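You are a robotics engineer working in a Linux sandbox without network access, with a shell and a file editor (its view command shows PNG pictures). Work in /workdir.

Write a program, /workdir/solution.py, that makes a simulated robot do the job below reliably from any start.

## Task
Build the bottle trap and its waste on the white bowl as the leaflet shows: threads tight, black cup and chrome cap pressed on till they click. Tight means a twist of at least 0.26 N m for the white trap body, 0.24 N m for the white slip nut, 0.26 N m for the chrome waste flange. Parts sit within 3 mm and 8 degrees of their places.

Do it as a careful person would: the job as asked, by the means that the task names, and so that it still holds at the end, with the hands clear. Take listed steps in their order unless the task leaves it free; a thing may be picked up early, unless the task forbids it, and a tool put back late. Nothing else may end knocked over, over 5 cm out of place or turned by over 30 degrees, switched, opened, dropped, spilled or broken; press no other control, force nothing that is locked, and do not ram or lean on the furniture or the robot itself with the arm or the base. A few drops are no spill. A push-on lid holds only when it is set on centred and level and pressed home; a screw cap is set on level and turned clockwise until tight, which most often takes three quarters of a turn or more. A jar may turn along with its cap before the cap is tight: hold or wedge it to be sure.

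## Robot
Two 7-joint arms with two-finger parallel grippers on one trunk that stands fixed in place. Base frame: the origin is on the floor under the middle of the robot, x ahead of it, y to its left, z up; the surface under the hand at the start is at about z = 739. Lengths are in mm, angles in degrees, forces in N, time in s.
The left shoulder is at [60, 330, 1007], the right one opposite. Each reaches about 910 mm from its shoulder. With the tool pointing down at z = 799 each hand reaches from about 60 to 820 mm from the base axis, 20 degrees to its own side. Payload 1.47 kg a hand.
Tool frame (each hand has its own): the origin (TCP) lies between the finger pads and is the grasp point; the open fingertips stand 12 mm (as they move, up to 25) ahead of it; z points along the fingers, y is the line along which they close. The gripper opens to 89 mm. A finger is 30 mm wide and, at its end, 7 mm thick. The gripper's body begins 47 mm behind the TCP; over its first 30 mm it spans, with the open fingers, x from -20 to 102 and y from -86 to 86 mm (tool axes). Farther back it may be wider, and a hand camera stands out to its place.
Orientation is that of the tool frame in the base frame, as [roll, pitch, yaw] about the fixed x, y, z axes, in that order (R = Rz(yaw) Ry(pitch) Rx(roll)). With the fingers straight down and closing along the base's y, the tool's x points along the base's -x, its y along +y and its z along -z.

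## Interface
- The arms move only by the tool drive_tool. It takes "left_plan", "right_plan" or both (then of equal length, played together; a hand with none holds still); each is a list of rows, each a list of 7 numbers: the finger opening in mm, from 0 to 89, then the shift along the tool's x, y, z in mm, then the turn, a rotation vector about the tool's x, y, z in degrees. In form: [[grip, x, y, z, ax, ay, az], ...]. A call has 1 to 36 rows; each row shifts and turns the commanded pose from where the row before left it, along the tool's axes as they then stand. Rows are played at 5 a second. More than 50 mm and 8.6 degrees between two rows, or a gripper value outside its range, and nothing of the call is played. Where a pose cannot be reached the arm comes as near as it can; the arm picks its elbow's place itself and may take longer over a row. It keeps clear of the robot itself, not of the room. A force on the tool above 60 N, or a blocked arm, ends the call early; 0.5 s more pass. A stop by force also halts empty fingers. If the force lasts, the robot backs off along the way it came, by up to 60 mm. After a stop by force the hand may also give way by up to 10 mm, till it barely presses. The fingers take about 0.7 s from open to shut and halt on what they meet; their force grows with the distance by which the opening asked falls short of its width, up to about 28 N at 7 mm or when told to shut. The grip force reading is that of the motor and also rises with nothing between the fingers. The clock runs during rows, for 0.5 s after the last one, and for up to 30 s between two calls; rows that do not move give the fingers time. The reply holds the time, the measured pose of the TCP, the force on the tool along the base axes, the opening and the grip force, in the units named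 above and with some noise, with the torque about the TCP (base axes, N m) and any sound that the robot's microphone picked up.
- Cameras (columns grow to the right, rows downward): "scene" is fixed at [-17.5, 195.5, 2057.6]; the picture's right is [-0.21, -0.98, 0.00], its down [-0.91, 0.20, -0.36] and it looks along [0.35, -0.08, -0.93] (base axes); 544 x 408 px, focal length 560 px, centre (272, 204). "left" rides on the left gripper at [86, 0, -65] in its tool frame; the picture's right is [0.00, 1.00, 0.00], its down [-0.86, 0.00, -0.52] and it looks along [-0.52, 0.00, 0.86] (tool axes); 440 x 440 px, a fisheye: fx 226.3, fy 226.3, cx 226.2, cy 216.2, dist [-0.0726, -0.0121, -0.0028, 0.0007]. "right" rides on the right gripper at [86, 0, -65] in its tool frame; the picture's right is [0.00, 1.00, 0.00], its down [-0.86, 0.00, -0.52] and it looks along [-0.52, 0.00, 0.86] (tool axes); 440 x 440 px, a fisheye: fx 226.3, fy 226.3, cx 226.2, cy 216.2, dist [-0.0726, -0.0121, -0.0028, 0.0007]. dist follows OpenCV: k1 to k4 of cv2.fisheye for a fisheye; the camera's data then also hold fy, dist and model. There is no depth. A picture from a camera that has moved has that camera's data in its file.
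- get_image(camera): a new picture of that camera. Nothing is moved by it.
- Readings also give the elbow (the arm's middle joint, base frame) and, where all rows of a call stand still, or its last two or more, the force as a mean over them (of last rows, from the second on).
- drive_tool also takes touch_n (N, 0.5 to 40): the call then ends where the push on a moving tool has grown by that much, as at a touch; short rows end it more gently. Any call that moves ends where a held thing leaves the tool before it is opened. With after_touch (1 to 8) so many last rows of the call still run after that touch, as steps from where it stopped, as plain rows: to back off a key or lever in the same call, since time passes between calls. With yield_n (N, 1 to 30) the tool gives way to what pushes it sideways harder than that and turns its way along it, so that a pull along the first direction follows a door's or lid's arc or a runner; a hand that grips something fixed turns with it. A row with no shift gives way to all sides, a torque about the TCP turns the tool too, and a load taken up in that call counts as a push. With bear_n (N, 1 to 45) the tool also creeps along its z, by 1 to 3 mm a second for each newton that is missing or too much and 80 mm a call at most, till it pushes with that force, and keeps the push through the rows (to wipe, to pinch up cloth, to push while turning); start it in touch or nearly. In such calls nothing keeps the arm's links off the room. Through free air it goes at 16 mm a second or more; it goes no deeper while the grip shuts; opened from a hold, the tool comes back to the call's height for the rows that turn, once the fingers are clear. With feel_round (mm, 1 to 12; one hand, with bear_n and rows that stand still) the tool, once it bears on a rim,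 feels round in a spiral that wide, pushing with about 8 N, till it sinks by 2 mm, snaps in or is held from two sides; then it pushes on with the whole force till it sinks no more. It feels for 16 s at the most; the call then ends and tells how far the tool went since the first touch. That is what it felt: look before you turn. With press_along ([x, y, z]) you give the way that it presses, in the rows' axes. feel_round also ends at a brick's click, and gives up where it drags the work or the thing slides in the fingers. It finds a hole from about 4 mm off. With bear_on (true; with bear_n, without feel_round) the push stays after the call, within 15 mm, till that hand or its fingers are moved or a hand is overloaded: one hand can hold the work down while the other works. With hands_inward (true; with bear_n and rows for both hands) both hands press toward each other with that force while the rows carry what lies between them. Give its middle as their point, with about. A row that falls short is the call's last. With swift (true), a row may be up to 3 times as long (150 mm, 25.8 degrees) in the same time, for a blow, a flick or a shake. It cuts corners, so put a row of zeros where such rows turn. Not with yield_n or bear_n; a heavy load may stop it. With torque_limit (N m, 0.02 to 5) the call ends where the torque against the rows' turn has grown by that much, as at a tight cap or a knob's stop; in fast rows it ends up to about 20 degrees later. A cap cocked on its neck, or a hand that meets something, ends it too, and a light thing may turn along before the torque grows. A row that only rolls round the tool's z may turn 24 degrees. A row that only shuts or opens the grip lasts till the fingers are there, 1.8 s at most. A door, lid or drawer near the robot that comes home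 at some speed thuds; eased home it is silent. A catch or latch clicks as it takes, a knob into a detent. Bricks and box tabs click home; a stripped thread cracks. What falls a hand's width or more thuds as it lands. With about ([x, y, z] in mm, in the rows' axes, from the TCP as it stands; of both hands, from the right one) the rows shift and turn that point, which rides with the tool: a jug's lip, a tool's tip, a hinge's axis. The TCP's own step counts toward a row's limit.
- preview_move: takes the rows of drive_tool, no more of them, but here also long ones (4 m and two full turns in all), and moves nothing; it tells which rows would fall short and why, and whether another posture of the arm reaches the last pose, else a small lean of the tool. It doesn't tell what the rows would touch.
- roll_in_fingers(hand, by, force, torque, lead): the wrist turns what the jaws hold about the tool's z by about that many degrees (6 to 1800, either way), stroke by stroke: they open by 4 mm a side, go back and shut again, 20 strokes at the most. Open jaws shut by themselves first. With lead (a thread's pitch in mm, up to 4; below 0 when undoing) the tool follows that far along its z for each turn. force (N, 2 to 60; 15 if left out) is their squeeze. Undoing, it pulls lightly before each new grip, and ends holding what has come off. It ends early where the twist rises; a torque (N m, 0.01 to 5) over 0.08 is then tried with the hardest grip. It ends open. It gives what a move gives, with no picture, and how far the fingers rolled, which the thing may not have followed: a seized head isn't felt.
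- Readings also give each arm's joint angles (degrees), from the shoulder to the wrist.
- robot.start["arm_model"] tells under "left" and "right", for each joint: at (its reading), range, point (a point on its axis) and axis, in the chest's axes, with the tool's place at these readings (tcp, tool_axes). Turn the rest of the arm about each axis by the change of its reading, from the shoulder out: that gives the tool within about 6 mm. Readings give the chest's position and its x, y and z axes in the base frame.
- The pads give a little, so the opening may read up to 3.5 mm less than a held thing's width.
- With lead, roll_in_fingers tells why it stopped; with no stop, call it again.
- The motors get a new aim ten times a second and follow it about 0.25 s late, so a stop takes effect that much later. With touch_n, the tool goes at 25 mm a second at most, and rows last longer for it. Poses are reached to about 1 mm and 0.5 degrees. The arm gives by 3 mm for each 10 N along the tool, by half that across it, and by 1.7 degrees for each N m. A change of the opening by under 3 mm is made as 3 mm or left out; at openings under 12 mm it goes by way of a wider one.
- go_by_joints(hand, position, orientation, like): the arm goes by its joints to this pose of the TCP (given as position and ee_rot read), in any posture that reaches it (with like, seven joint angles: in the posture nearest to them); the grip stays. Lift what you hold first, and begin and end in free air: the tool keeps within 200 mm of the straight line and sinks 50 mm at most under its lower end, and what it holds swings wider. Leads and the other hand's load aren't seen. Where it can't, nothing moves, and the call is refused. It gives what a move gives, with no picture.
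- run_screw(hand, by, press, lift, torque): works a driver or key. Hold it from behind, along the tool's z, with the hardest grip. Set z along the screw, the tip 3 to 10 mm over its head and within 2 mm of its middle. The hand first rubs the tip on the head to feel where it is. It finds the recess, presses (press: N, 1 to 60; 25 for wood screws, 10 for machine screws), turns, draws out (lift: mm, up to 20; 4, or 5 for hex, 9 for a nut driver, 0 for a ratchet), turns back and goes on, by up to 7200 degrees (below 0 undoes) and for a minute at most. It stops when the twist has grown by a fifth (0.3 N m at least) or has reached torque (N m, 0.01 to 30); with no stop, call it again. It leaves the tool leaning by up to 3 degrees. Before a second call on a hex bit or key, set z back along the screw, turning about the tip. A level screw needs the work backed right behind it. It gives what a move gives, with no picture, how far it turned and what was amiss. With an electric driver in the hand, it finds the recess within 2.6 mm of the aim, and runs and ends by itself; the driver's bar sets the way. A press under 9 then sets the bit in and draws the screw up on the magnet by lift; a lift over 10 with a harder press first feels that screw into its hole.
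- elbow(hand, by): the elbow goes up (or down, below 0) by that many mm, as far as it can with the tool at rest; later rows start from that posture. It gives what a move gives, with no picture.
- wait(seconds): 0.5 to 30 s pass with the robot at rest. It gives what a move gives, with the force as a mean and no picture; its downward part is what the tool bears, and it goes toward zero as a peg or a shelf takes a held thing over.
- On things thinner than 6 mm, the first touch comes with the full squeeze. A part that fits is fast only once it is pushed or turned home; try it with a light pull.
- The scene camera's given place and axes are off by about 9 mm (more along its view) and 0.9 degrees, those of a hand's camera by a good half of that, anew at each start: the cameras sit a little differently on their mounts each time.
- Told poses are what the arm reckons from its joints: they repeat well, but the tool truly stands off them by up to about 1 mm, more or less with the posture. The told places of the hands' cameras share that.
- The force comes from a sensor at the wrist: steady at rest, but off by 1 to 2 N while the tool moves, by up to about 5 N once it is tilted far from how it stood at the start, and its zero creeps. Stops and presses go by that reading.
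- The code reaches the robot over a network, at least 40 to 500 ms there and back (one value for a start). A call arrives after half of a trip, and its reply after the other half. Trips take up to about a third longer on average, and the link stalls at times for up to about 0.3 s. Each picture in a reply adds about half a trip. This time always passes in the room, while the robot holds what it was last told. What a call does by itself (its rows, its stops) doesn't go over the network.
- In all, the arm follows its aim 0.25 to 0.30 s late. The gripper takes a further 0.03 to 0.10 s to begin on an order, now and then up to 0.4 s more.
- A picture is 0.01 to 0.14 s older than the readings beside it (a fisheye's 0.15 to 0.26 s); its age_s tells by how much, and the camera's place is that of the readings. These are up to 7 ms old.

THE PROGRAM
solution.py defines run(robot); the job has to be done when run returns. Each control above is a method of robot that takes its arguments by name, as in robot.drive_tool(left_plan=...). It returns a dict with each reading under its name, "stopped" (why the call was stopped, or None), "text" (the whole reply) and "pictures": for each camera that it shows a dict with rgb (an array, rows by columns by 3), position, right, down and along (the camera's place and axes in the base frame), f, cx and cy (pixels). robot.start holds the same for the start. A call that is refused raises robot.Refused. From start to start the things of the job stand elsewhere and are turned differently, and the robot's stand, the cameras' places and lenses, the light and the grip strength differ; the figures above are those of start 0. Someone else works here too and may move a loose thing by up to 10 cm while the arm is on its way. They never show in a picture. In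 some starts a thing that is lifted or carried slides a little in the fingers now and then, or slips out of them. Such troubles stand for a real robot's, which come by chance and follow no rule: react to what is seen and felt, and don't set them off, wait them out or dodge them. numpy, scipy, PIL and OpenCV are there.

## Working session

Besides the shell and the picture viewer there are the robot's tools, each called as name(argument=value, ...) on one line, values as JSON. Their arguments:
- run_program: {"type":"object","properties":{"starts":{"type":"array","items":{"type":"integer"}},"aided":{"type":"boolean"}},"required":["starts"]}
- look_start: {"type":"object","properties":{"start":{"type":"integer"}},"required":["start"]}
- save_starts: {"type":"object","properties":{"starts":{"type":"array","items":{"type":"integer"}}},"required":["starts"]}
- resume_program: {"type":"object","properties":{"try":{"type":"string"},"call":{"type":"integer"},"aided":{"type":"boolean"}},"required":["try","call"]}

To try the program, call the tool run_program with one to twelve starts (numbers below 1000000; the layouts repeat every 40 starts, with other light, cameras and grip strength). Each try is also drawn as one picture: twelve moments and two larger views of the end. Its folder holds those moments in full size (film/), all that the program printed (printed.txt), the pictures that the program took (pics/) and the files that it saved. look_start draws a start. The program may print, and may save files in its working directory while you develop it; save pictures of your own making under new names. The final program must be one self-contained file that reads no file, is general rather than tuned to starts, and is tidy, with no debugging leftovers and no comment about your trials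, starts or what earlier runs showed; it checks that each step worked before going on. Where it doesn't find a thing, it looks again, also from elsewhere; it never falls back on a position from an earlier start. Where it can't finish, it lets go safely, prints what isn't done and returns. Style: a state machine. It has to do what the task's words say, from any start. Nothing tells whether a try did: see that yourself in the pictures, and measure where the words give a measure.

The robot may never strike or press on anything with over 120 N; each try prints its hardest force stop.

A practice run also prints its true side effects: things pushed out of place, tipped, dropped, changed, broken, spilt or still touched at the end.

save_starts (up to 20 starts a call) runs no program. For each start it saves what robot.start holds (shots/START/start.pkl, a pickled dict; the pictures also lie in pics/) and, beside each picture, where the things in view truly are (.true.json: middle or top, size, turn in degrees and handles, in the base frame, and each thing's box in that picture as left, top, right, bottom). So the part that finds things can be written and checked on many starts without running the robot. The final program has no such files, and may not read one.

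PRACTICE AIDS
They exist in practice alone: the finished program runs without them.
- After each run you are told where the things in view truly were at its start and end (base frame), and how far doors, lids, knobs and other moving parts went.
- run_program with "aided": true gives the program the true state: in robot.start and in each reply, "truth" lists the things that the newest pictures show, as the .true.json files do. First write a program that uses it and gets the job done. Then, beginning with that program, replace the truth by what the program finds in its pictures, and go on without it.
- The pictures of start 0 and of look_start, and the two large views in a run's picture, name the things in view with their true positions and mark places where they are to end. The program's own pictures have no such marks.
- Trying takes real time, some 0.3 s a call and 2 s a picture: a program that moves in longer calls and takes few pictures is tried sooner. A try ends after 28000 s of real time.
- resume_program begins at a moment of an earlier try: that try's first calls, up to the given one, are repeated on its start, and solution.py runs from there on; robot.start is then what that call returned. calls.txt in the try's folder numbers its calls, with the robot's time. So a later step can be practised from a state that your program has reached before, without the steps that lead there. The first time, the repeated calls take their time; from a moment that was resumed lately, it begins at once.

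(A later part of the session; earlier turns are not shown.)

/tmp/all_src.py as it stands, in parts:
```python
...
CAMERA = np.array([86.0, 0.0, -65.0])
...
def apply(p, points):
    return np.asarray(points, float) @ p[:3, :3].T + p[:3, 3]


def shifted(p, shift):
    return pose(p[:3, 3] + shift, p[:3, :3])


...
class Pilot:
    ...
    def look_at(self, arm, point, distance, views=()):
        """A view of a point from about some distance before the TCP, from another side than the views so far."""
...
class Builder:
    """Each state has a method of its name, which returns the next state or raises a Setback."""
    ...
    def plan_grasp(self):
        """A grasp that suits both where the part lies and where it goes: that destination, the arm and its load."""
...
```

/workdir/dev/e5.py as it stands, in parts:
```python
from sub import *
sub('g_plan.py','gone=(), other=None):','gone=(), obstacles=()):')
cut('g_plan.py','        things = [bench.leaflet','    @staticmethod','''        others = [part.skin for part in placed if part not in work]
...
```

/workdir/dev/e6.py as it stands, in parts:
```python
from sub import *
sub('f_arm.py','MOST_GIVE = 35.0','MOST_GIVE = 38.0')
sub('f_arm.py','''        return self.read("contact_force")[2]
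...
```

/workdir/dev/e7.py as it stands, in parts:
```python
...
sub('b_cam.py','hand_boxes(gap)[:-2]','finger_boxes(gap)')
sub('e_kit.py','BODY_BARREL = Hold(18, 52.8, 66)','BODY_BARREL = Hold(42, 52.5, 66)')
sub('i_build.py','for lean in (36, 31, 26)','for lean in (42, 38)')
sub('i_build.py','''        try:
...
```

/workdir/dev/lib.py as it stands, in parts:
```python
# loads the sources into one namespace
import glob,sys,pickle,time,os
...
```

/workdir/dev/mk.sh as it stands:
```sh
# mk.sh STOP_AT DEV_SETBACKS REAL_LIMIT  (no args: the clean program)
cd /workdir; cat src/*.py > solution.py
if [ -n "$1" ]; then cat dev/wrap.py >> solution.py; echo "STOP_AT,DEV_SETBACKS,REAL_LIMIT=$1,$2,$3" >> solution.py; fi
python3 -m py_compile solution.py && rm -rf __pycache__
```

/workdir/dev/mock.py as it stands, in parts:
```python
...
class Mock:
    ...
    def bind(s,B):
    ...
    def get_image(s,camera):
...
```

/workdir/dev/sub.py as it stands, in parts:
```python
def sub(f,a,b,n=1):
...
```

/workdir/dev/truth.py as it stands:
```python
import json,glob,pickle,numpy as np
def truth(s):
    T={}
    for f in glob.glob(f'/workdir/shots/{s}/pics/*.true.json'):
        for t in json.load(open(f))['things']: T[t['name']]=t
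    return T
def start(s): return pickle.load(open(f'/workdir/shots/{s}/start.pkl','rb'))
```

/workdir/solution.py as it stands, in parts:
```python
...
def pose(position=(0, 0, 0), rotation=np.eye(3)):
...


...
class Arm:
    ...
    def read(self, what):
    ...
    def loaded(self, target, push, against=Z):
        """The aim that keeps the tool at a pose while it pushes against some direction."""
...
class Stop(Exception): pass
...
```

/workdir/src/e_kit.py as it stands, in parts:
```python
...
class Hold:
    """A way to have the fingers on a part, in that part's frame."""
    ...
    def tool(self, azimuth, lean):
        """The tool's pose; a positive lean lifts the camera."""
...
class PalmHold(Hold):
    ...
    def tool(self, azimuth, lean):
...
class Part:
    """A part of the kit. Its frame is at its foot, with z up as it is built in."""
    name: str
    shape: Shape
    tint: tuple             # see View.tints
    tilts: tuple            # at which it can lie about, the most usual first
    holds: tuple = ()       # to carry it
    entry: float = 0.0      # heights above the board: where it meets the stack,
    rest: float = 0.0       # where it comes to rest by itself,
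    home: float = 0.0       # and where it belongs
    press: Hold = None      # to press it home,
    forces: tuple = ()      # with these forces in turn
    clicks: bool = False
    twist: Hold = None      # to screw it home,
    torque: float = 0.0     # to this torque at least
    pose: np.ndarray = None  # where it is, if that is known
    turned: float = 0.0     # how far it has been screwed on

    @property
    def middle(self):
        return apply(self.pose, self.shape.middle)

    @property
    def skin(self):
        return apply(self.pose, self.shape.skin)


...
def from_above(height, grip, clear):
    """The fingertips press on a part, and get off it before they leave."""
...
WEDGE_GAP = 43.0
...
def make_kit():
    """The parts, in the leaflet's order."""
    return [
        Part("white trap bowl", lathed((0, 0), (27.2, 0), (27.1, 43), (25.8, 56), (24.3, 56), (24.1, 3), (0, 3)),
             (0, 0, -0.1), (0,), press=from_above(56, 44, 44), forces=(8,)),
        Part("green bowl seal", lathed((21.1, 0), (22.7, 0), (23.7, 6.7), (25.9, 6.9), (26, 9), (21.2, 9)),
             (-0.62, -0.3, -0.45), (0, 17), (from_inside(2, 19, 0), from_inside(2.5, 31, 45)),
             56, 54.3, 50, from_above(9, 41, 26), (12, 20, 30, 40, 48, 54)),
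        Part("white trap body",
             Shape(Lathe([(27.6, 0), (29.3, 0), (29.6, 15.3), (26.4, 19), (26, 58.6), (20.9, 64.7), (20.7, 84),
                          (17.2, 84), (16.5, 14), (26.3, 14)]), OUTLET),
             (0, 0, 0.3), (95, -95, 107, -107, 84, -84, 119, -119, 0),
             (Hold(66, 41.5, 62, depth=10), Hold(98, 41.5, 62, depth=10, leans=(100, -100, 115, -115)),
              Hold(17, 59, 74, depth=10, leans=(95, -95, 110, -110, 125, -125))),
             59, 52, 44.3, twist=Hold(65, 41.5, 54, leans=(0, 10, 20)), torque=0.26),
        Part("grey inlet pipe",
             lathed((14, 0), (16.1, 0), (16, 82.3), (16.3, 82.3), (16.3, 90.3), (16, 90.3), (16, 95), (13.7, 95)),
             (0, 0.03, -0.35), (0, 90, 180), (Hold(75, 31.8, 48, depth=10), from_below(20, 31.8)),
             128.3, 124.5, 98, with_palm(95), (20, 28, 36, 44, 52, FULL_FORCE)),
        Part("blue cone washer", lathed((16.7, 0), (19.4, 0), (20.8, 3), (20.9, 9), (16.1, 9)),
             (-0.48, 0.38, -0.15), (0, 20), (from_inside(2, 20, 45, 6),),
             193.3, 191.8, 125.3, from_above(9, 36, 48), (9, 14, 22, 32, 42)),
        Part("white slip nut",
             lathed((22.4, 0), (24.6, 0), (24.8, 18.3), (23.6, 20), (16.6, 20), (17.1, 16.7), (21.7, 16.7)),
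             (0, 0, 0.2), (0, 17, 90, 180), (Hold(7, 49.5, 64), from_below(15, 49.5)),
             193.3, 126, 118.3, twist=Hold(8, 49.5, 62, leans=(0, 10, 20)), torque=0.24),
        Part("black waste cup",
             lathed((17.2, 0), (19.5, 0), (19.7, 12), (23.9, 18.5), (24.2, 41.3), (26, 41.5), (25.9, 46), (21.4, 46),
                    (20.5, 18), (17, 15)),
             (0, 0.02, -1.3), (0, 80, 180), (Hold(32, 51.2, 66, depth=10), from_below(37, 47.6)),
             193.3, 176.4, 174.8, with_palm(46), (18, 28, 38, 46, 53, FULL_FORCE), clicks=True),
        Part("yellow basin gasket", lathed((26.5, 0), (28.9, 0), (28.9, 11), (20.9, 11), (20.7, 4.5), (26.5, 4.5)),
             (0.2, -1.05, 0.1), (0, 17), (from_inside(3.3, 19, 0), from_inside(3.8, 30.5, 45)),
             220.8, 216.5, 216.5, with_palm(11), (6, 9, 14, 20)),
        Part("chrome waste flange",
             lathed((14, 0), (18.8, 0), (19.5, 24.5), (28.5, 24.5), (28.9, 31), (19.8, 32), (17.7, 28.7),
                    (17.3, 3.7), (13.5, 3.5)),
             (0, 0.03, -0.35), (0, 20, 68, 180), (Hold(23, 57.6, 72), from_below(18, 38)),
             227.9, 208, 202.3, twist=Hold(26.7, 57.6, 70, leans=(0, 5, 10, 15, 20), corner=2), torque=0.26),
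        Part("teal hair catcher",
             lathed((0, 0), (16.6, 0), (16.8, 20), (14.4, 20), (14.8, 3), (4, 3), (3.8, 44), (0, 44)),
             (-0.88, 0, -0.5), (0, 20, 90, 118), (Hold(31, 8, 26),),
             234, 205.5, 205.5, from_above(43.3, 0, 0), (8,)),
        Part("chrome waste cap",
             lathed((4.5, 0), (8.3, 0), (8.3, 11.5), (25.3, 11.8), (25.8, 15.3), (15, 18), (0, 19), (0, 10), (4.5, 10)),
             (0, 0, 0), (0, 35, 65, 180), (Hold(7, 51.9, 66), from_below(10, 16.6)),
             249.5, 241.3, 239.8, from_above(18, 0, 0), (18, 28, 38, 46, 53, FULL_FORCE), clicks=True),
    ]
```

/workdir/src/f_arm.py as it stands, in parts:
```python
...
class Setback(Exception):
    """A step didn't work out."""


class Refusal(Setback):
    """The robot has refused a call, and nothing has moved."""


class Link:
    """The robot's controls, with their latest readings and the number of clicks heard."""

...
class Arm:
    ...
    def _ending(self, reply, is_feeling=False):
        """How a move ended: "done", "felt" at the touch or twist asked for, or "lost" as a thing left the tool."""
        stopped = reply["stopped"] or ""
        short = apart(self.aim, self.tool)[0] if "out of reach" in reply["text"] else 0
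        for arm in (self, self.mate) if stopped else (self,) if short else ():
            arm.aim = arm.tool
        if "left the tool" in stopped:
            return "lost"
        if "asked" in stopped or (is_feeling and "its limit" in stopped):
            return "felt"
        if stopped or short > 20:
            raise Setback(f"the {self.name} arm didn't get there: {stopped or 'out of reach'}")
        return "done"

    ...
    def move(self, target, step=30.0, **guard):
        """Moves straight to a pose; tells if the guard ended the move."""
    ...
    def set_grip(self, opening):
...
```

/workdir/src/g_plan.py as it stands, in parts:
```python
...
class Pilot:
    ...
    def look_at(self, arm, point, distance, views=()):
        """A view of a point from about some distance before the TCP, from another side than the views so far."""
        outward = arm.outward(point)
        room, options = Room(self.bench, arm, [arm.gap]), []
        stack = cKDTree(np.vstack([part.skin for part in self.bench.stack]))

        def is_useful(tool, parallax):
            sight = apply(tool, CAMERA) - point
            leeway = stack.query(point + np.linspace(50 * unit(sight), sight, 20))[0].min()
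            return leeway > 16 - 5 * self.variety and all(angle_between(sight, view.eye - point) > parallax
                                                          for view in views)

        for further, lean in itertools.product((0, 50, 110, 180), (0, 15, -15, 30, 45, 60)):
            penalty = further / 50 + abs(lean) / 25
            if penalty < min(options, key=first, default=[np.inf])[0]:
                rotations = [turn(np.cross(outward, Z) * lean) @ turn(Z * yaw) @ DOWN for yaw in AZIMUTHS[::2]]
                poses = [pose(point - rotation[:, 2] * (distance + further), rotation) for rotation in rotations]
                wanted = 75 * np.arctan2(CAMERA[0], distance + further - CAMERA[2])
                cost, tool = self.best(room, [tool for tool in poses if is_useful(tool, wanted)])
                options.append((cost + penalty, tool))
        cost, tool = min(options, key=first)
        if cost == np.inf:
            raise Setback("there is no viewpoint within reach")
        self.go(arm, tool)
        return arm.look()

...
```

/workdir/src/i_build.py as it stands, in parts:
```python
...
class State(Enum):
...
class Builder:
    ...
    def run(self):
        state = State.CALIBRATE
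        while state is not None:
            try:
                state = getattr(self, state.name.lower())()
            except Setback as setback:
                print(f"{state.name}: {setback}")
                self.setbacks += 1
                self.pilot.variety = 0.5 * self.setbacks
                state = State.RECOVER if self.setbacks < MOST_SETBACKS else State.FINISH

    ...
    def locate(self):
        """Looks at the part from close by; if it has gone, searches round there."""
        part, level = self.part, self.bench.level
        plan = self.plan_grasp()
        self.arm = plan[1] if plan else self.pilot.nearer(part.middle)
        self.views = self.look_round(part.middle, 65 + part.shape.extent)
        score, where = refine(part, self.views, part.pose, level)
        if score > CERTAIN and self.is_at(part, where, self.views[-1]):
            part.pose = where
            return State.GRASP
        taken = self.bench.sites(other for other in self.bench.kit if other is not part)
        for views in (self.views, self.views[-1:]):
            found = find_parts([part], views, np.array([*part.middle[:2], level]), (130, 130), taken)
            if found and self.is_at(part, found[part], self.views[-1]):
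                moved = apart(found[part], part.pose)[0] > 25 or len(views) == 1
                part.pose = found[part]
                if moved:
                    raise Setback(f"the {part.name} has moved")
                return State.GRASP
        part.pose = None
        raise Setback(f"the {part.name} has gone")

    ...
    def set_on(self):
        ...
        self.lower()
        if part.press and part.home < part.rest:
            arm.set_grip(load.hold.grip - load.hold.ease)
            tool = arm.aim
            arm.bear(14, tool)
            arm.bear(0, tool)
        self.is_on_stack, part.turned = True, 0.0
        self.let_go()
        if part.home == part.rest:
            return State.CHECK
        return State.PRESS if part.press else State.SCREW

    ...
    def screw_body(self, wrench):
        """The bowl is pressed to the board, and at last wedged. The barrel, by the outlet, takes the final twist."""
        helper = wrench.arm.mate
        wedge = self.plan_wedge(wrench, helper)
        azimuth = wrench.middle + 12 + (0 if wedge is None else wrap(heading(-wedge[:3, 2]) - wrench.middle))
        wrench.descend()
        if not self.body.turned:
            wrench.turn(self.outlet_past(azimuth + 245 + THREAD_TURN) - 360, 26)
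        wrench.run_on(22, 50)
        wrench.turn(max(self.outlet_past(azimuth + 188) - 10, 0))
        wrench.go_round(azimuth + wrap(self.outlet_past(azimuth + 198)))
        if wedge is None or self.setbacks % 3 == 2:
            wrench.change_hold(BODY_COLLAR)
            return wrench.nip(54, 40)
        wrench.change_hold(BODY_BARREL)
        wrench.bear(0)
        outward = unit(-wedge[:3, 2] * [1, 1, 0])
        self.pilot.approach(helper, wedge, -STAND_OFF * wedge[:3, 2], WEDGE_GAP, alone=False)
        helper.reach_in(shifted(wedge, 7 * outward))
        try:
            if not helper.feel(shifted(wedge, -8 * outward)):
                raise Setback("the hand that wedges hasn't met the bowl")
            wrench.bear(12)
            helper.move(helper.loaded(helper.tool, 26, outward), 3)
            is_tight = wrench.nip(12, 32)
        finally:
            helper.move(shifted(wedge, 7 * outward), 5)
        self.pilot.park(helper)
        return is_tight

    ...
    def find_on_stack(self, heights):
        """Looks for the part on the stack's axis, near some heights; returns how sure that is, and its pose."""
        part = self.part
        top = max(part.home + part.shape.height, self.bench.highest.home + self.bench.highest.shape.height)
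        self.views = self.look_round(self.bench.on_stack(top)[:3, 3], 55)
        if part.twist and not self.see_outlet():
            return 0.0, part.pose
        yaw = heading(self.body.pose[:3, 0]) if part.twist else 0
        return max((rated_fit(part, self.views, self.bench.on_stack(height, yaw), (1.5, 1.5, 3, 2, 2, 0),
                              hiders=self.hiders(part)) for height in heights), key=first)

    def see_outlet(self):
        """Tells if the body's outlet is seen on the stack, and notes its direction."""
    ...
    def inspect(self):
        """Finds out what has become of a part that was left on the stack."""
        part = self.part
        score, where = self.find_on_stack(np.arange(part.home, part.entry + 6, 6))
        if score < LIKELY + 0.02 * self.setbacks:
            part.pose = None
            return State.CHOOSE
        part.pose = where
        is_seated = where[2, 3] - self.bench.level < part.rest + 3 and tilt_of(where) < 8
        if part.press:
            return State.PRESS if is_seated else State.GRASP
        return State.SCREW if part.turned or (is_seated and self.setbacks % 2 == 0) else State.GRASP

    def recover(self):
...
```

```bash
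cd /workdir/dev; cat sub.py; cat > ed.py <<'E'
from sub import *
sub('e_kit.py','''    press: Hold = None      # to press it home,
''','''    settles: bool = False   # if it usually gets home by itself
    press: Hold = None      # to press it home,
''')
sub('e_kit.py','56, 54.3, 50, from_above(9, 41, 26), (12','56, 54.3, 50, False, from_above(9, 41, 26), (12')
sub('e_kit.py','128.3, 124.5, 98, with','128.3, 124.5, 98, False, with')
sub('e_kit.py','193.3, 191.8, 125.3, from','193.3, 191.8, 125.3, True, from')
sub('e_kit.py','193.3, 176.4, 174.8, with','193.3, 176.4, 174.8, False, with')
sub('e_kit.py','220.8, 216.5, 216.5, with','220.8, 216.5, 216.5, True, with')
sub('e_kit.py','234, 205.5, 205.5, from','234, 205.5, 205.5, True, from')
sub('e_kit.py','249.5, 241.3, 239.8, from','249.5, 241.3, 239.8, False, from')
sub('i_build.py','        if part.home == part.rest:\n','        if part.settles:\n')
sub('i_build.py','''            helper.move(shifted(wedge, 7 * outward), 5)
''','''            for place in (helper.tool, shifted(wedge, 7 * outward)):
                helper.move(place, 5)
                if helper.gap > WEDGE_GAP + 3:  # the fingers have slid round the bowl
                    helper.set_grip(WEDGE_GAP + 19)
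''')
sub('i_build.py','''        if part.twist and not self.see_outlet():
            return 0.0, part.pose
''','''        if self.body in (part, *self.bench.stack) and not self.see_outlet() and part.twist:
            return 0.0, part.pose
''')
sub('i_build.py','''        if part.press:
            return State.PRESS if is_seated else State.GRASP
        return State.SCREW if part.turned or (is_seated and self.setbacks % 2 == 0) else State.GRASP
''','''        if not is_seated and not part.turned:
            return State.GRASP
        return State.PRESS if part.press else State.SCREW
''')
sub('i_build.py','self.setbacks += 1\n','self.setbacks += setback.weight\n')
sub('f_arm.py','''    """A step didn't work out."""

''','''    """A step didn't work out."""
    weight = 1


class Knock(Setback):
    """An arm has run into something."""
    weight = 3

''')
sub('f_arm.py','''        if stopped or short > 20:
            raise Setback(f"the {self.name} arm didn't get there: {stopped or 'out of reach'}")
''','''        if stopped:
            raise Knock(f"the {self.name} arm was stopped: {stopped}")
        if short > 20:
            raise Setback(f"the {self.name} arm has fallen short")
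''')
sub('g_plan.py','wanted = 75 * np.arctan2','wanted = (75 - 20 * self.variety) * np.arctan2')
E
python3 ed.py; export OMP_NUM_THREADS=1; (MOVE=1 python3 mock.py 9 > /tmp/a1 2>&1 &) ; MOVE=1 python3 mock.py 13 33 2>&1 | cut -c1-350; cat /tmp/a1 | cut -c1-350
```

```text
def sub(f,a,b,n=1):
    f='/workdir/src/'+f if '/' not in f else f
    s=open(f).read(); assert a in s,(f,a); open(f,'w').write(s.replace(a,b) if n==0 else s.replace(a,b,n))
def cut(f,a,b,new):
    "replaces from a up to (not including) b"
    f='/workdir/src/'+f
    s=open(f).read(); i=s.index(a); j=s.index(b,i+1) if b else len(s); open(f,'w').write(s[:i]+new+s[j:])
  HIT 13 grasp green bowl seal 2.4
13 FAIL cpu 41 t 701 calls 469 pics 74 seal:l0 body:l-85 W38/2.3/d40 pipe:r0 washer:r45 nut:r-19 cup:r0 !locate(gasket): there is no viewpoint within reach
33 FAIL cpu 55 t 880 calls 581 pics 88 seal:r0 body:l100 W38/2.1/d45 pipe:r0 washer:r45 nut:r0 cup:r0 gasket:r0 flange:l10 !locate(catcher): there is no viewpoint within reach
9 FAIL cpu 62 t 903 calls 599 pics 92 seal:r0 pipe:r0* body:r-85 W38/2.2/d41 pipe:r0 washer:r45 nut:r-9 cup:r0 gasket:r0 flange:r-19 !locate(catcher): there is no viewpoint within reach
```

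```bash
cd /workdir/dev; cat > ed.py <<'E'
from sub import *
sub('g_plan.py','(0, 15, -15, 30, 45, 60)):','(0, 15, -15, 30, -30, 45, 60)):')
sub('e_kit.py','twist=Hold(26.7, 57.6','twist=Hold(26.1, 57.6')
E
python3 ed.py; export OMP_NUM_THREADS=1; (MOVE=1 python3 mock.py 9 > /tmp/a1 2>&1 &) ; MOVE=1 python3 mock.py 13 33 2>&1 | cut -c1-350; cat /tmp/a1 | cut -c1-350
cd /workdir; sh dev/mk.sh 12 8 6500; cd dev; python3 rs.py 040_start1017:274; cat >> ../solution.py <<'E'
def EXPERIMENT(B,rec):
    def tr(tag):
        r=rec.r.get_image(camera='scene'); T={t['name'].split()[-1]:t for t in r['truth']}
        print('TRUTH',tag,*['%s %s y%.1f t%d z%.1f|'%(k,T[k]['centre'],T[k]['yaw'],T[k]['tilt'],T[k]['foot_top_z'][0]) for k in('bowl','body','board') if k in T])
    helper,arm=B.pilot.arms; helper.grip=43; arm.grip=0
    helper.aim=helper.tool; arm.aim=arm.loaded(arm.tool,14)
    print(helper.tool[:3,3],helper.gap,helper.read('contact_force')); tr(0)
    out=pose(np.array([497.3,3.3,788.4])+helper.calibration.offset,helper.tool[:3,:3])
    for place in (helper.tool, out):
        helper.move(place, 5); tr(1)
        if helper.gap > WEDGE_GAP + 3:
            helper.set_grip(WEDGE_GAP + 19); tr(2)
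    helper.move(shifted(out,-48*out[:3,2]),14); tr(3)
    raise Stop('done')
E
```

```text
  HIT 13 grasp green bowl seal 2.4
13 FAIL cpu 42 t 701 calls 469 pics 74 seal:l0 body:l-85 W38/2.3/d40 pipe:r0 washer:r45 nut:r-19 cup:r0 !locate(gasket): there is no viewpoint within reach
33 OK cpu 44 t 969 calls 655 pics 102 seal:r0 body:l100 W38/2.1/d45 pipe:r0 washer:r45 nut:r0 cup:r0 gasket:r0 flange:l10 catcher:r-44 cap:r0
9 FAIL cpu 63 t 901 calls 599 pics 92 seal:r0 pipe:r0* body:r-85 W38/2.2/d41 pipe:r0 washer:r45 nut:r-9 cup:r0 gasket:r0 flange:r-19 !locate(catcher): there is no viewpoint within reach
040_start1017 check 566.7
```

resume_program(try="040_start1017", call=267, aided=true)

```text
start 1017: the program ran to its end; ended at 564 s after 10 calls; force stops 0; side effects: tr body is still touched; picture: runs/043_start1017/film.png
truly, at the start (base frame, mm): green bowl seal middle [295.0, -3.0, 752.0], turned 179.0 degrees; grey inlet pipe middle [578.0, -67.0, 798.0], turned -52.0 degrees; blue cone washer middle [486.0, 218.0, 755.0], turned 39.0 degrees; yellow basin gasket middle [362.0, -347.0, 756.0], turned -55.0 degrees; teal hair catcher middle [342.0, -262.0, 773.0], turned -2.0 degrees; white trap body middle [481.0, 102.0, 775.0], turned -97.0 degrees; white slip nut middle [420.0, -26.0, 761.0], turned -6.0 degrees; black waste cup middle [520.0, -152.0, 774.0], turned 34.0 degrees; chrome waste flange middle [392.0, -184.0, 767.0], turned 155.0 degrees; chrome waste cap middle [445.0, -328.0, 760.0], turned 10.0 degrees; white trap bowl middle [500.0, -45.0, 779.0], turned -91.0 degrees; trap parts board middle [455.0, -45.0, 754.0], turned -91.0 degrees; trap leaflet middle [754.0, -46.0, 874.0], turned -86.0 degrees
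truly, at the end (base frame, mm): green bowl seal middle [499.0, -46.0, 805.0], turned -16.0 degrees; grey inlet pipe middle [492.0, -246.0, 798.0], turned -52.0 degrees; blue cone washer middle [486.0, 216.0, 755.0], turned 39.0 degrees; yellow basin gasket middle [362.0, -348.0, 756.0], turned -55.0 degrees; teal hair catcher middle [342.0, -263.0, 773.0], turned -2.0 degrees; white trap body middle [505.0, -59.0, 837.0], turned -67.0 degrees; white slip nut middle [420.0, -28.0, 761.0], turned -6.0 degrees; black waste cup middle [520.0, -153.0, 774.0], turned 34.0 degrees; chrome waste flange middle [392.0, -186.0, 767.0], turned 155.0 degrees; chrome waste cap middle [445.0, -329.0, 760.0], turned 10.0 degrees; white trap bowl middle [499.0, -46.0, 779.0], turned -136.0 degrees; trap parts board middle [455.0, -46.0, 754.0], turned -91.0 degrees; trap leaflet middle [754.0, -46.0, 874.0], turned -86.0 degrees
done built 1 t=564 real=41
```

```bash
cd /workdir; cat runs/043_start1017/log.txt | sed 's/  */ /g; s/j3=.*//' | cut -c1-170; cd dev; cat > t47.py <<'E'
import os,sys
from mock import *
M=Mock(13); B=Builder(M); M.bind(B); B.bench.board=M.board; B.bench.level=M.foot[2]; B.bowl.pose=pose(M.foot); B.state='x'
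B.pilot.go=lambda arm,tool,*a,**k:setattr(arm,'aim',tool)
for y in range(-450,1,75):
    row=[]
    for x in range(180,331,25):
        r=''
        for arm in B.pilot.arms:
            class V: eye=None
            arm.look=lambda arm=arm:type('V',(),dict(eye=apply(arm.aim,CAMERA)))
            try: v=B.pilot.look_at(arm,np.array([x,y,755.]),95); r+=arm.name[0]; B.pilot.look_at(arm,np.array([x,y,755.]),95,[v]); r+='2'
            except Setback: r+='-'
        p=B.bench.kit[1]; p.pose=pose([x,y,745.]); B.part=p; pl=B.plan_grasp(); r+='/'+(pl[1].name[0] if pl else '-')
        row.append('%8s'%r)
    print('%5d'%y,*row,flush=True)
E
OMP_NUM_THREADS=1 timeout 550 python3 t47.py
```

```text
== calibrate body 274 567s real 0
[498.7 -16.7 791.3] 51.6 [ 2.2 2.2 -1.8]
TRUTH 0 bowl [499.0, -47.0, 779.0] y-135.0 t0 z751.0| body [505.0, -59.0, 837.0] y-66.0 t0 z795.0| board [455.0, -47.0, 754.0] y-91.0 t0 z742.0|
 . 275 556s l EXPERIMENT<run 1 [498.7 -16.6 791.3] F [ 1.2 2.7 -0.9] Tz -0.50 g 51.6 
TRUTH 1 bowl [499.0, -47.0, 779.0] y-135.0 t0 z751.0| body [505.0, -59.0, 837.0] y-66.0 t0 z795.0| board [455.0, -47.0, 754.0] y-91.0 t0 z742.0|
 . 276 558s l set_grip<EXPERIMENT 1 [498.5 -17.5 791.2] F [ 0.4 0.3 -0.8] Tz -0.06 g 62.0 
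TRUTH 2 bowl [499.0, -47.0, 779.0] y-136.0 t0 z751.0| body [505.0, -59.0, 837.0] y-67.0 t0 z795.0| board [455.0, -47.0, 754.0] y-91.0 t0 z742.0|
 . 277 560s l EXPERIMENT<run 5 [497.1 2.6 788.2] F [ 0.2 0. -0.8] Tz -0.03 g 62.0 
TRUTH 1 bowl [499.0, -46.0, 779.0] y-136.0 t0 z751.0| body [505.0, -59.0, 837.0] y-67.0 t0 z795.0| board [455.0, -47.0, 754.0] y-91.0 t0 z742.0|
TRUTH 2 bowl [499.0, -46.0, 779.0] y-136.0 t0 z751.0| body [505.0, -59.0, 837.0] y-67.0 t0 z795.0| board [455.0, -47.0, 754.0] y-91.0 t0 z742.0|
 . 278 564s l EXPERIMENT<run 4 [494.8 33. 825.9] F [ 0.2 0.2 -0.9] Tz -0.03 g 62.0 
TRUTH 3 bowl [499.0, -46.0, 779.0] y-136.0 t0 z751.0| body [505.0, -59.0, 837.0] y-67.0 t0 z795.0| board [455.0, -46.0, 754.0] y-91.0 t0 z742.0|
RESULT done built 1 t=564 real=41 
 -450    -r2/l    -r2/l    -r2/l    -r2/r   l2r2/r   l2r2/r   l2r2/r
 -375    -r2/l    -r2/l    -r2/l   l2r2/l   l2r2/l   l2r2/r   l2r2/r
 -300    -r2/l    -r2/l   l2r2/l   l2r2/l   l2r2/l   l2r2/l   l2r2/-
 -225    -r2/l   l2r2/l   l2r2/l   l2r2/l   l2r2/l   l2r2/l   l2r2/-
 -150   l2r2/l   l2r2/l   l2r2/l   l2r2/l   l2r2/l   l2r2/l   l2r2/-
  -75   l2r2/l   l2r2/l   l2r2/l   l2r2/l   l2r2/l   l2r2/l   l2r2/-
    0   l2r2/l   l2r2/l   l2r2/l   l2r2/l   l2r2/l   l2r2/l   l2r2/-
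```

View /workdir/start0/pics/000_scene.png

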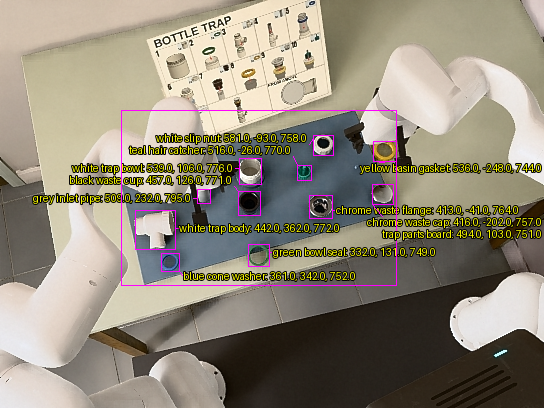

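```bash
cd /workdir/dev; cat > ed.py <<'E'
from sub import *
sub('i_build.py','''        plan = self.plan_grasp()
        self.arm = plan[1] if plan else''','''        plan = self.setbacks % 3 < 2 and self.plan_grasp()
        self.arm = plan[1] if plan else''')
E
python3 ed.py; export OMP_NUM_THREADS=1; (MOVE=1 python3 mock.py 9 > /tmp/a1 2>&1 &) ; MOVE=1 python3 mock.py 13 2>&1 | cut -c1-350; sleep 25; cat /tmp/a1 | cut -c1-350; cd /workdir; sh dev/mk.sh 12 8 6500
```

```text
  HIT 13 grasp green bowl seal 2.4
13 OK cpu 49 t 968 calls 654 pics 102 seal:l0 body:l-85 W38/2.3/d40 pipe:r0 washer:r45 nut:r-19 cup:r0 !locate(gasket): there is no viewpoint within reach gasket:l45 flange:l0 catcher:r0 cap:r0
9 OK cpu 55 t 1007 calls 678 pics 106 seal:r0 pipe:r0* body:r-85 W38/2.2/d41 pipe:r0 washer:r45 nut:r-9 cup:r0 gasket:r0 flange:r-19 !locate(catcher): there is no viewpoint within reach catcher:l20 cap:r0
```

run_program(starts=[1057,1059,1020,1021,1023,1025,1026,1027,1029,1038,1075,1049], aided=true)

```text
start 1057: the program ran to its end; ended at 1235 s after 718 calls; force stops 0; side effects: none; picture: runs/044_start1057/film.png
truly, at the start (base frame, mm): green bowl seal middle [295.0, -3.0, 752.0], turned 179.0 degrees; grey inlet pipe middle [578.0, -67.0, 798.0], turned -52.0 degrees; blue cone washer middle [486.0, 218.0, 755.0], turned 39.0 degrees; yellow basin gasket middle [362.0, -347.0, 756.0], turned -55.0 degrees; teal hair catcher middle [342.0, -262.0, 773.0], turned -2.0 degrees; white trap body middle [481.0, 102.0, 775.0], turned -98.0 degrees; white slip nut middle [420.0, -26.0, 761.0], turned -6.0 degrees; black waste cup middle [520.0, -152.0, 774.0], turned 34.0 degrees; chrome waste flange middle [392.0, -184.0, 767.0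], turned 155.0 degrees; chrome waste cap middle [445.0, -328.0, 760.0], turned 10.0 degrees; white trap bowl middle [500.0, -45.0, 779.0], turned -91.0 degrees; trap parts board middle [455.0, -45.0, 754.0], turned -91.0 degrees
truly, at the end (base frame, mm): grey inlet pipe middle [500.0, -46.0, 896.0], turned -161.0 degrees; yellow basin gasket middle [500.0, -46.0, 973.0], turned 4.0 degrees; teal hair catcher middle [500.0, -46.0, 978.0], turned 40.0 degrees; white trap body middle [499.0, -60.0, 837.0], turned -93.0 degrees; white slip nut middle [500.0, -46.0, 879.0], turned -120.0 degrees; black waste cup middle [500.0, -46.0, 949.0], turned 107.0 degrees; chrome waste flange middle [500.0, -46.0, 969.0], turned 153.0 degrees; chrome waste cap middle [500.0, -46.0, 999.0], turned 8.0 degrees
END built 10 t=1235 real=2817

start 1059: the program ran to its end; ended at 1166 s after 709 calls; force stops 0; side effects: none; picture: runs/044_start1059/film.png
truly, at the start (base frame, mm): green bowl seal middle [340.0, -92.0, 756.0], turned 86.0 degrees; grey inlet pipe middle [595.0, 39.0, 802.0], turned 172.0 degrees; blue cone washer middle [397.0, 272.0, 759.0], turned -171.0 degrees; yellow basin gasket middle [407.0, 81.0, 760.0], turned 166.0 degrees; teal hair catcher middle [461.0, -254.0, 776.0], turned 144.0 degrees; white trap body middle [558.0, 224.0, 779.0], turned -105.0 degrees; white slip nut middle [612.0, 135.0, 764.0], turned 102.0 degrees; black waste cup middle [521.0, -77.0, 777.0], turned 40.0 degrees; chrome waste flange middle [414.0, -89.0, 770.0], turned -85.0 degrees; chrome waste cap middle [486.0, -174.0, 764.0], turned -56.0 degrees; white trap bowl middle [535.0, 31.0, 782.0], turned -85.0 degrees; trap parts board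 middle [490.0, 28.0, 758.0], turned -85.0 degrees; trap leaflet middle [806.0, 5.0, 878.0], turned -94.0 degrees
truly, at the end (base frame, mm): grey inlet pipe middle [534.0, 33.0, 900.0], turned 72.0 degrees; yellow basin gasket middle [534.0, 34.0, 977.0], turned 119.0 degrees; white trap body middle [536.0, 20.0, 840.0], turned -86.0 degrees; white slip nut middle [535.0, 33.0, 882.0], turned 9.0 degrees; black waste cup middle [534.0, 33.0, 952.0], turned 24.0 degrees; chrome waste flange middle [534.0, 33.0, 972.0], turned -144.0 degrees; chrome waste cap middle [534.0, 33.0, 1003.0], turned -55.0 degrees
END built 10 t=1166 real=2451 locate(cup)@464: the black waste cup has moved

start 1020: the program ran to its end; ended at 1197 s after 716 calls; force stops 0; side effects: none; picture: runs/044_start1020/film.png
truly, at the start (base frame, mm): green bowl seal middle [382.0, 3.0, 763.0], turned -48.0 degrees; grey inlet pipe middle [497.0, 84.0, 806.0], turned -99.0 degrees; blue cone washer middle [399.0, 312.0, 763.0], turned -5.0 degrees; yellow basin gasket middle [557.0, -210.0, 764.0], turned 107.0 degrees; teal hair catcher middle [454.0, -231.0, 780.0], turned -159.0 degrees; white trap body middle [510.0, 292.0, 783.0], turned 0.0 degrees; white slip nut middle [468.0, 0.0, 768.0], turned -120.0 degrees; black waste cup middle [560.0, -30.0, 781.0], turned -152.0 degrees; chrome waste flange middle [492.0, -115.0, 774.0], turned -118.0 degrees; chrome waste cap middle [377.0, -190.0, 767.0], turned -114.0 degrees; white trap bowl middle [555.0, 53.0, 786.0], turned -95.0 degrees; trap parts board middle [510.0, 57.0, 762.0], turned -95.0 degrees
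truly, at the end (base frame, mm): grey inlet pipe middle [554.0, 54.0, 904.0], turned -159.0 degrees; yellow basin gasket middle [554.0, 54.0, 981.0], turned 101.0 degrees; white trap body middle [553.0, 40.0, 844.0], turned -98.0 degrees; white slip nut middle [555.0, 54.0, 886.0], turned -118.0 degrees; black waste cup middle [554.0, 54.0, 956.0], turned -175.0 degrees; chrome waste flange middle [554.0, 54.0, 976.0], turned -166.0 degrees; chrome waste cap middle [555.0, 54.0, 1006.0], turned -55.0 degrees
END built 10 t=1197 real=2615 grasp(gasket)@529: the yellow basin gasket has moved | locate(gasket)@535: the yellow basin gasket has moved

start 1021: the program ran to its end; ended at 1300 s after 776 calls; force stops 0; side effects: none; picture: runs/044_start1021/film.png
truly, at the start (base frame, mm): green bowl seal middle [288.0, 5.0, 761.0], turned -76.0 degrees; grey inlet pipe middle [457.0, -110.0, 804.0], turned 145.0 degrees; blue cone washer middle [286.0, 278.0, 761.0], turned 102.0 degrees; yellow basin gasket middle [505.0, -194.0, 762.0], turned -152.0 degrees; teal hair catcher middle [289.0, -184.0, 778.0], turned 150.0 degrees; white trap body middle [516.0, 262.0, 781.0], turned 115.0 degrees; white slip nut middle [523.0, 113.0, 766.0], turned 134.0 degrees; black waste cup middle [472.0, 3.0, 779.0], turned 83.0 degrees; chrome waste flange middle [355.0, -107.0, 772.0], turned 77.0 degrees; chrome waste cap middle [389.0, -192.0, 766.0], turned -91.0 degrees; white trap bowl middle [446.0, 72.0, 784.0], turned -91.0 degrees; trap parts board middle [401.0, 73.0, 760.0], turned -91.0 degrees; trap leaflet middle [705.0, -9.0, 880.0], turned -88.0 degrees
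truly, at the end (base frame, mm): grey inlet pipe middle [447.0, 73.0, 902.0], turned 98.0 degrees; yellow basin gasket middle [446.0, 73.0, 979.0], turned -90.0 degrees; teal hair catcher middle [447.0, 72.0, 983.0], turned -149.0 degrees; white trap body middle [446.0, 59.0, 842.0], turned -91.0 degrees; white slip nut middle [446.0, 73.0, 884.0], turned 6.0 degrees; black waste cup middle [447.0, 73.0, 954.0], turned 98.0 degrees; chrome waste flange middle [447.0, 73.0, 974.0], turned 79.0 degrees; chrome waste cap middle [447.0, 72.0, 1004.0], turned -91.0 degrees
END built 10 t=1300 real=2601 grasp(seal)@131: the green bowl seal isn't seen in the fingers | locate(seal)@142: the green bowl seal has moved | grasp(body)@203: the white trap body has slipped out | screw(body)@328: there is no clear way for the right arm

start 1023: the program ran to its end; ended at 1346 s after 712 calls; force stops 0; side effects: none; picture: runs/044_start1023/film.png
truly, at the start (base frame, mm): green bowl seal middle [330.0, 25.0, 753.0], turned -98.0 degrees; grey inlet pipe middle [488.0, -62.0, 796.0], turned -46.0 degrees; blue cone washer middle [373.0, 277.0, 753.0], turned -88.0 degrees; yellow basin gasket middle [511.0, -177.0, 754.0], turned -36.0 degrees; teal hair catcher middle [501.0, -255.0, 771.0], turned -58.0 degrees; white trap body middle [495.0, 190.0, 773.0], turned 146.0 degrees; white slip nut middle [611.0, -118.0, 759.0], turned -21.0 degrees; black waste cup middle [526.0, -365.0, 763.0], turned -178.0 degrees; chrome waste flange middle [400.0, -125.0, 765.0], turned -12.0 degrees; chrome waste cap middle [431.0, -294.0, 758.0], turned -94.0 degrees; white trap bowl middle [523.0, 3.0, 777.0], turned -88.0 degrees; trap parts board middle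 [478.0, 1.0, 752.0], turned -88.0 degrees; trap leaflet middle [798.0, -3.0, 872.0], turned -84.0 degrees
truly, at the end (base frame, mm): grey inlet pipe middle [522.0, 3.0, 894.0], turned -74.0 degrees; yellow basin gasket middle [523.0, 3.0, 971.0], turned -37.0 degrees; teal hair catcher middle [523.0, 3.0, 976.0], turned -68.0 degrees; white trap body middle [523.0, -10.0, 835.0], turned -89.0 degrees; white slip nut middle [523.0, 3.0, 877.0], turned -57.0 degrees; black waste cup middle [522.0, 3.0, 947.0], turned -119.0 degrees; chrome waste flange middle [522.0, 3.0, 967.0], turned -26.0 degrees; chrome waste cap middle [523.0, 3.0, 997.0], turned -34.0 degrees
END built 10 t=1346 real=2811 grasp(washer)@343: the blue cone washer has moved | locate(washer)@349: the blue cone washer has moved

start 1025: the program ran to its end; ended at 1182 s after 688 calls; force stops 0; side effects: none; picture: runs/044_start1025/film.png
truly, at the start (base frame, mm): green bowl seal middle [371.0, 77.0, 753.0], turned 89.0 degrees; grey inlet pipe middle [577.0, -23.0, 796.0], turned -123.0 degrees; blue cone washer middle [286.0, 249.0, 753.0], turned -110.0 degrees; yellow basin gasket middle [599.0, -192.0, 754.0], turned -29.0 degrees; teal hair catcher middle [384.0, -153.0, 771.0], turned -171.0 degrees; white trap body middle [460.0, 342.0, 769.0], turned 39.0 degrees; white slip nut middle [387.0, -17.0, 759.0], turned -47.0 degrees; black waste cup middle [548.0, 94.0, 772.0], turned -21.0 degrees; chrome waste flange middle [477.0, -151.0, 765.0], turned 1.0 degrees; chrome waste cap middle [436.0, -288.0, 758.0], turned -143.0 degrees; white trap bowl middle [507.0, 9.0, 777.0], turned -83.0 degrees; trap parts board middle [463.0, 4.0, 752.0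], turned -83.0 degrees; trap leaflet middle [781.0, 54.0, 872.0], turned -73.0 degrees
truly, at the end (base frame, mm): grey inlet pipe middle [508.0, 10.0, 894.0], turned 155.0 degrees; yellow basin gasket middle [508.0, 9.0, 971.0], turned -34.0 degrees; teal hair catcher middle [508.0, 10.0, 976.0], turned -125.0 degrees; white trap body middle [509.0, -4.0, 835.0], turned -83.0 degrees; white slip nut middle [508.0, 10.0, 877.0], turned -63.0 degrees; black waste cup middle [508.0, 10.0, 947.0], turned -4.0 degrees; chrome waste flange middle [508.0, 10.0, 967.0], turned -30.0 degrees; chrome waste cap middle [508.0, 10.0, 997.0], turned -158.0 degrees
END built 10 t=1182 real=2549

start 1026: the program ran to its end; ended at 1421 s after 692 calls; force stops 0; side effects: none; picture: runs/044_start1026/film.png
truly, at the start (base frame, mm): green bowl seal middle [403.0, 74.0, 741.0], turned 120.0 degrees; grey inlet pipe middle [616.0, 43.0, 787.0], turned 59.0 degrees; blue cone washer middle [695.0, 209.0, 744.0], turned 129.0 degrees; yellow basin gasket middle [418.0, -260.0, 745.0], turned 84.0 degrees; teal hair catcher middle [583.0, -247.0, 761.0], turned -178.0 degrees; white trap body middle [549.0, 264.0, 761.0], turned 43.0 degrees; white slip nut middle [440.0, -158.0, 749.0], turned -77.0 degrees; black waste cup middle [611.0, -332.0, 762.0], turned 85.0 degrees; chrome waste flange middle [549.0, -166.0, 755.0], turned 24.0 degrees; chrome waste cap middle [533.0, -335.0, 748.0], turned 20.0 degrees; white trap bowl middle [608.0, -48.0, 767.0], turned -89.0 degrees; trap parts board middle [563.0, -49.0, 743.0], turned -89.0 degrees
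truly, at the end (base frame, mm): grey inlet pipe middle [608.0, -48.0, 885.0], turned -134.0 degrees; blue cone washer middle [608.0, -48.0, 869.0], turned -22.0 degrees; yellow basin gasket middle [608.0, -48.0, 961.0], turned 75.0 degrees; teal hair catcher middle [607.0, -48.0, 966.0], turned 173.0 degrees; white trap body middle [609.0, -61.0, 825.0], turned -87.0 degrees; white slip nut middle [608.0, -48.0, 867.0], turned 133.0 degrees; black waste cup middle [608.0, -48.0, 937.0], turned 86.0 degrees; chrome waste flange middle [608.0, -48.0, 957.0], turned 10.0 degrees; chrome waste cap middle [607.0, -48.0, 987.0], turned 0.0 degrees
END built 10 t=1420 real=2902

start 1027: the program ran to its end; ended at 1192 s after 684 calls; force stops 0; side effects: none; picture: runs/044_start1027/film.png
truly, at the start (base frame, mm): green bowl seal middle [323.0, 118.0, 747.0], turned -40.0 degrees; grey inlet pipe middle [419.0, -43.0, 790.0], turned -41.0 degrees; blue cone washer middle [425.0, 337.0, 747.0], turned 69.0 degrees; yellow basin gasket middle [593.0, -175.0, 748.0], turned 59.0 degrees; teal hair catcher middle [384.0, -272.0, 765.0], turned -149.0 degrees; white trap body middle [307.0, 274.0, 765.0], turned -82.0 degrees; white slip nut middle [423.0, 79.0, 753.0], turned -58.0 degrees; black waste cup middle [527.0, -85.0, 766.0], turned -118.0 degrees; chrome waste flange middle [432.0, -158.0, 759.0], turned 59.0 degrees; chrome waste cap middle [472.0, -237.0, 752.0], turned -88.0 degrees; white trap bowl middle [518.0, 30.0, 771.0], turned -88.0 degrees; trap parts board middle [473.0, 28.0, 746.0], turned -88.0 degrees; trap leaflet middle [764.0, -18.0, 867.0], turned -84.0 degrees
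truly, at the end (base frame, mm): grey inlet pipe middle [517.0, 30.0, 888.0], turned -69.0 degrees; yellow basin gasket middle [517.0, 30.0, 965.0], turned 103.0 degrees; teal hair catcher middle [517.0, 30.0, 970.0], turned -89.0 degrees; white trap body middle [518.0, 16.0, 829.0], turned -88.0 degrees; white slip nut middle [518.0, 30.0, 871.0], turned -154.0 degrees; black waste cup middle [517.0, 30.0, 941.0], turned -88.0 degrees; chrome waste flange middle [517.0, 30.0, 961.0], turned 79.0 degrees; chrome waste cap middle [517.0, 30.0, 991.0], turned -88.0 degrees
END built 10 t=1192 real=2638

start 1029: the program ran to its end; ended at 1205 s after 700 calls; force stops 0; side effects: tr bowl tipped; picture: runs/044_start1029/film.png
truly, at the start (base frame, mm): green bowl seal middle [339.0, 41.0, 746.0], turned 179.0 degrees; grey inlet pipe middle [256.0, 174.0, 780.0], turned 90.0 degrees; blue cone washer middle [419.0, 255.0, 746.0], turned 115.0 degrees; yellow basin gasket middle [523.0, -23.0, 747.0], turned -90.0 degrees; teal hair catcher middle [444.0, -109.0, 763.0], turned -89.0 degrees; white trap body middle [492.0, 405.0, 764.0], turned 158.0 degrees; white slip nut middle [440.0, -13.0, 751.0], turned -114.0 degrees; black waste cup middle [535.0, -208.0, 764.0], turned -122.0 degrees; chrome waste flange middle [353.0, -43.0, 757.0], turned -86.0 degrees; chrome waste cap middle [379.0, -146.0, 751.0], turned 15.0 degrees; white trap bowl middle [476.0, 75.0, 769.0], turned -86.0 degrees; trap parts board middle [432.0, 72.0, 745.0], turned -86.0 degrees; trap leaflet middle [752.0, 66.0, 865.0], turned -86.0 degrees
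truly, at the end (base frame, mm): green bowl seal middle [599.0, 440.0, 759.0], turned 40.0 degrees; grey inlet pipe middle [256.0, 174.0, 780.0], turned 90.0 degrees; blue cone washer middle [419.0, 255.0, 746.0], turned 115.0 degrees; yellow basin gasket middle [523.0, -23.0, 747.0], turned -90.0 degrees; teal hair catcher middle [444.0, -109.0, 763.0], turned -89.0 degrees; white trap body middle [492.0, 405.0, 764.0], turned 158.0 degrees; white slip nut middle [440.0, -13.0, 751.0], turned -114.0 degrees; black waste cup middle [535.0, -208.0, 764.0], turned -122.0 degrees; chrome waste flange middle [354.0, -43.0, 757.0], turned -86.0 degrees; chrome waste cap middle [379.0, -146.0, 751.0], turned 15.0 degrees; white trap bowl middle [582.0, 464.0, 759.0], turned -145.0 degrees
setbacks built 0 t=1205 real=1598 grasp(seal)@131: the green bowl seal isn't seen in the fingers | locate(seal)@144: the green bowl seal has gone | press(seal)@265: the green bowl seal stands -2.9 mm off its place | survey(seal)@352: the green bowl seal isn't to be seen | survey(seal)@439: the green bowl seal isn't to be seen | survey(seal)@526: the green bowl seal isn't to be seen | survey(seal)@613: the green bowl seal isn't to be seen | survey(seal)@700: the green bowl seal isn't to be seen

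start 1038: the program ran to its end; ended at 1198 s after 669 calls; force stops 0; side effects: none; picture: runs/044_start1038/film.png
truly, at the start (base frame, mm): green bowl seal middle [486.0, 176.0, 748.0], turned 14.0 degrees; grey inlet pipe middle [568.0, 103.0, 791.0], turned -68.0 degrees; blue cone washer middle [586.0, 191.0, 748.0], turned -144.0 degrees; yellow basin gasket middle [529.0, -231.0, 749.0], turned 135.0 degrees; teal hair catcher middle [367.0, -224.0, 765.0], turned -34.0 degrees; white trap body middle [455.0, 357.0, 768.0], turned 169.0 degrees; white slip nut middle [302.0, -217.0, 753.0], turned 3.0 degrees; black waste cup middle [562.0, -65.0, 766.0], turned -5.0 degrees; chrome waste flange middle [374.0, -87.0, 759.0], turned 102.0 degrees; chrome waste cap middle [428.0, -213.0, 753.0], turned -92.0 degrees; white trap bowl middle [493.0, 50.0, 771.0], turned -92.0 degrees; trap parts board middle [448.0, 52.0, 747.0], turned -92.0 degrees
truly, at the end (base frame, mm): grey inlet pipe middle [493.0, 53.0, 889.0], turned -101.0 degrees; yellow basin gasket middle [493.0, 53.0, 966.0], turned 135.0 degrees; white trap body middle [492.0, 40.0, 829.0], turned -93.0 degrees; white slip nut middle [493.0, 53.0, 871.0], turned -53.0 degrees; black waste cup middle [493.0, 53.0, 941.0], turned -40.0 degrees; chrome waste flange middle [493.0, 53.0, 961.0], turned 102.0 degrees; chrome waste cap middle [493.0, 53.0, 991.0], turned -93.0 degrees
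END built 10 t=1198 real=2516

start 1075: the program ran to its end; ended at 1389 s after 783 calls; force stops 0; side effects: tr bowl tipped; picture: runs/044_start1075/film.png
truly, at the start (base frame, mm): green bowl seal middle [559.0, 120.0, 750.0], turned -68.0 degrees; grey inlet pipe middle [454.0, 135.0, 784.0], turned -86.0 degrees; blue cone washer middle [482.0, 222.0, 750.0], turned -118.0 degrees; yellow basin gasket middle [558.0, -8.0, 751.0], turned 17.0 degrees; teal hair catcher middle [583.0, -226.0, 767.0], turned -137.0 degrees; white trap body middle [729.0, 267.0, 769.0], turned -86.0 degrees; white slip nut middle [679.0, 128.0, 755.0], turned -64.0 degrees; black waste cup middle [714.0, -48.0, 768.0], turned 21.0 degrees; chrome waste flange middle [628.0, -91.0, 761.0], turned -152.0 degrees; chrome waste cap middle [650.0, -239.0, 754.0], turned -86.0 degrees; trap parts board middle [640.0, 26.0, 749.0], turned -86.0 degrees; white trap bowl middle [685.0, 30.0, 773.0], turned -86.0 degrees
truly, at the end (base frame, mm): green bowl seal middle [660.0, 61.0, 760.0], turned 141.0 degrees; grey inlet pipe middle [452.0, 76.0, 752.0], turned -4.0 degrees; blue cone washer middle [482.0, 222.0, 750.0], turned -118.0 degrees; yellow basin gasket middle [558.0, -8.0, 751.0], turned 17.0 degrees; teal hair catcher middle [583.0, -226.0, 767.0], turned -137.0 degrees; white trap body middle [729.0, 267.0, 769.0], turned -86.0 degrees; white slip nut middle [679.0, 128.0, 755.0], turned -64.0 degrees; black waste cup middle [714.0, -48.0, 768.0], turned 21.0 degrees; chrome waste flange middle [628.0, -91.0, 761.0], turned -152.0 degrees; chrome waste cap middle [650.0, -239.0, 754.0], turned -86.0 degrees; white trap bowl middle [596.0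, 124.0, 772.0], turned -88.0 degrees; trap parts board middle [640.0, 26.0, 749.0], turned -86.0 degrees; trap leaflet middle [967.0, 42.0, 869.0], turned -79.0 degrees
setbacks built 0 t=1388 real=2256 check(seal)@159: the green bowl seal isn't seen at its place | survey(seal)@246: the green bowl seal isn't to be seen | survey(seal)@334: the green bowl seal isn't to be seen | survey(seal)@422: the green bowl seal isn't to be seen | survey(seal)@510: the green bowl seal isn't to be seen | grasp(seal)@607: there is no way to take the green bowl seal | grasp(seal)@695: there is no way to take the green bowl seal | grasp(seal)@783: there is no way to take the green bowl seal

start 1049: the program ran to its end; ended at 1256 s after 745 calls; force stops 0; side effects: none; picture: runs/044_start1049/film.png
truly, at the start (base frame, mm): green bowl seal middle [362.0, -143.0, 760.0], turned 158.0 degrees; grey inlet pipe middle [476.0, -19.0, 803.0], turned -167.0 degrees; blue cone washer middle [371.0, 92.0, 760.0], turned 149.0 degrees; yellow basin gasket middle [501.0, -179.0, 761.0], turned 119.0 degrees; teal hair catcher middle [294.0, -240.0, 778.0], turned -115.0 degrees; white trap body middle [508.0, 170.0, 780.0], turned 86.0 degrees; white slip nut middle [274.0, -2.0, 766.0], turned -171.0 degrees; black waste cup middle [506.0, -391.0, 779.0], turned -70.0 degrees; chrome waste flange middle [311.0, -379.0, 772.0], turned -83.0 degrees; chrome waste cap middle [406.0, -271.0, 765.0], turned 20.0 degrees; white trap bowl middle [451.0, -87.0, 784.0], turned -91.0 degrees; trap parts board middle [406.0, -86.0, 759.0], turned -91.0 degrees; trap leaflet middle [729.0, -83.0, 879.0], turned -89.0 degrees
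truly, at the end (base frame, mm): grey inlet pipe middle [450.0, -87.0, 901.0], turned 86.0 degrees; yellow basin gasket middle [449.0, -88.0, 978.0], turned 124.0 degrees; teal hair catcher middle [450.0, -87.0, 983.0], turned -114.0 degrees; white trap body middle [449.0, -101.0, 842.0], turned -91.0 degrees; white slip nut middle [450.0, -88.0, 884.0], turned 30.0 degrees; black waste cup middle [450.0, -87.0, 954.0], turned 5.0 degrees; chrome waste flange middle [450.0, -87.0, 974.0], turned -94.0 degrees; chrome waste cap middle [450.0, -87.0, 1004.0], turned 5.0 degrees
END built 10 t=1256 real=2619 calibrate(seal)@57: the bowl isn't to be seen
```

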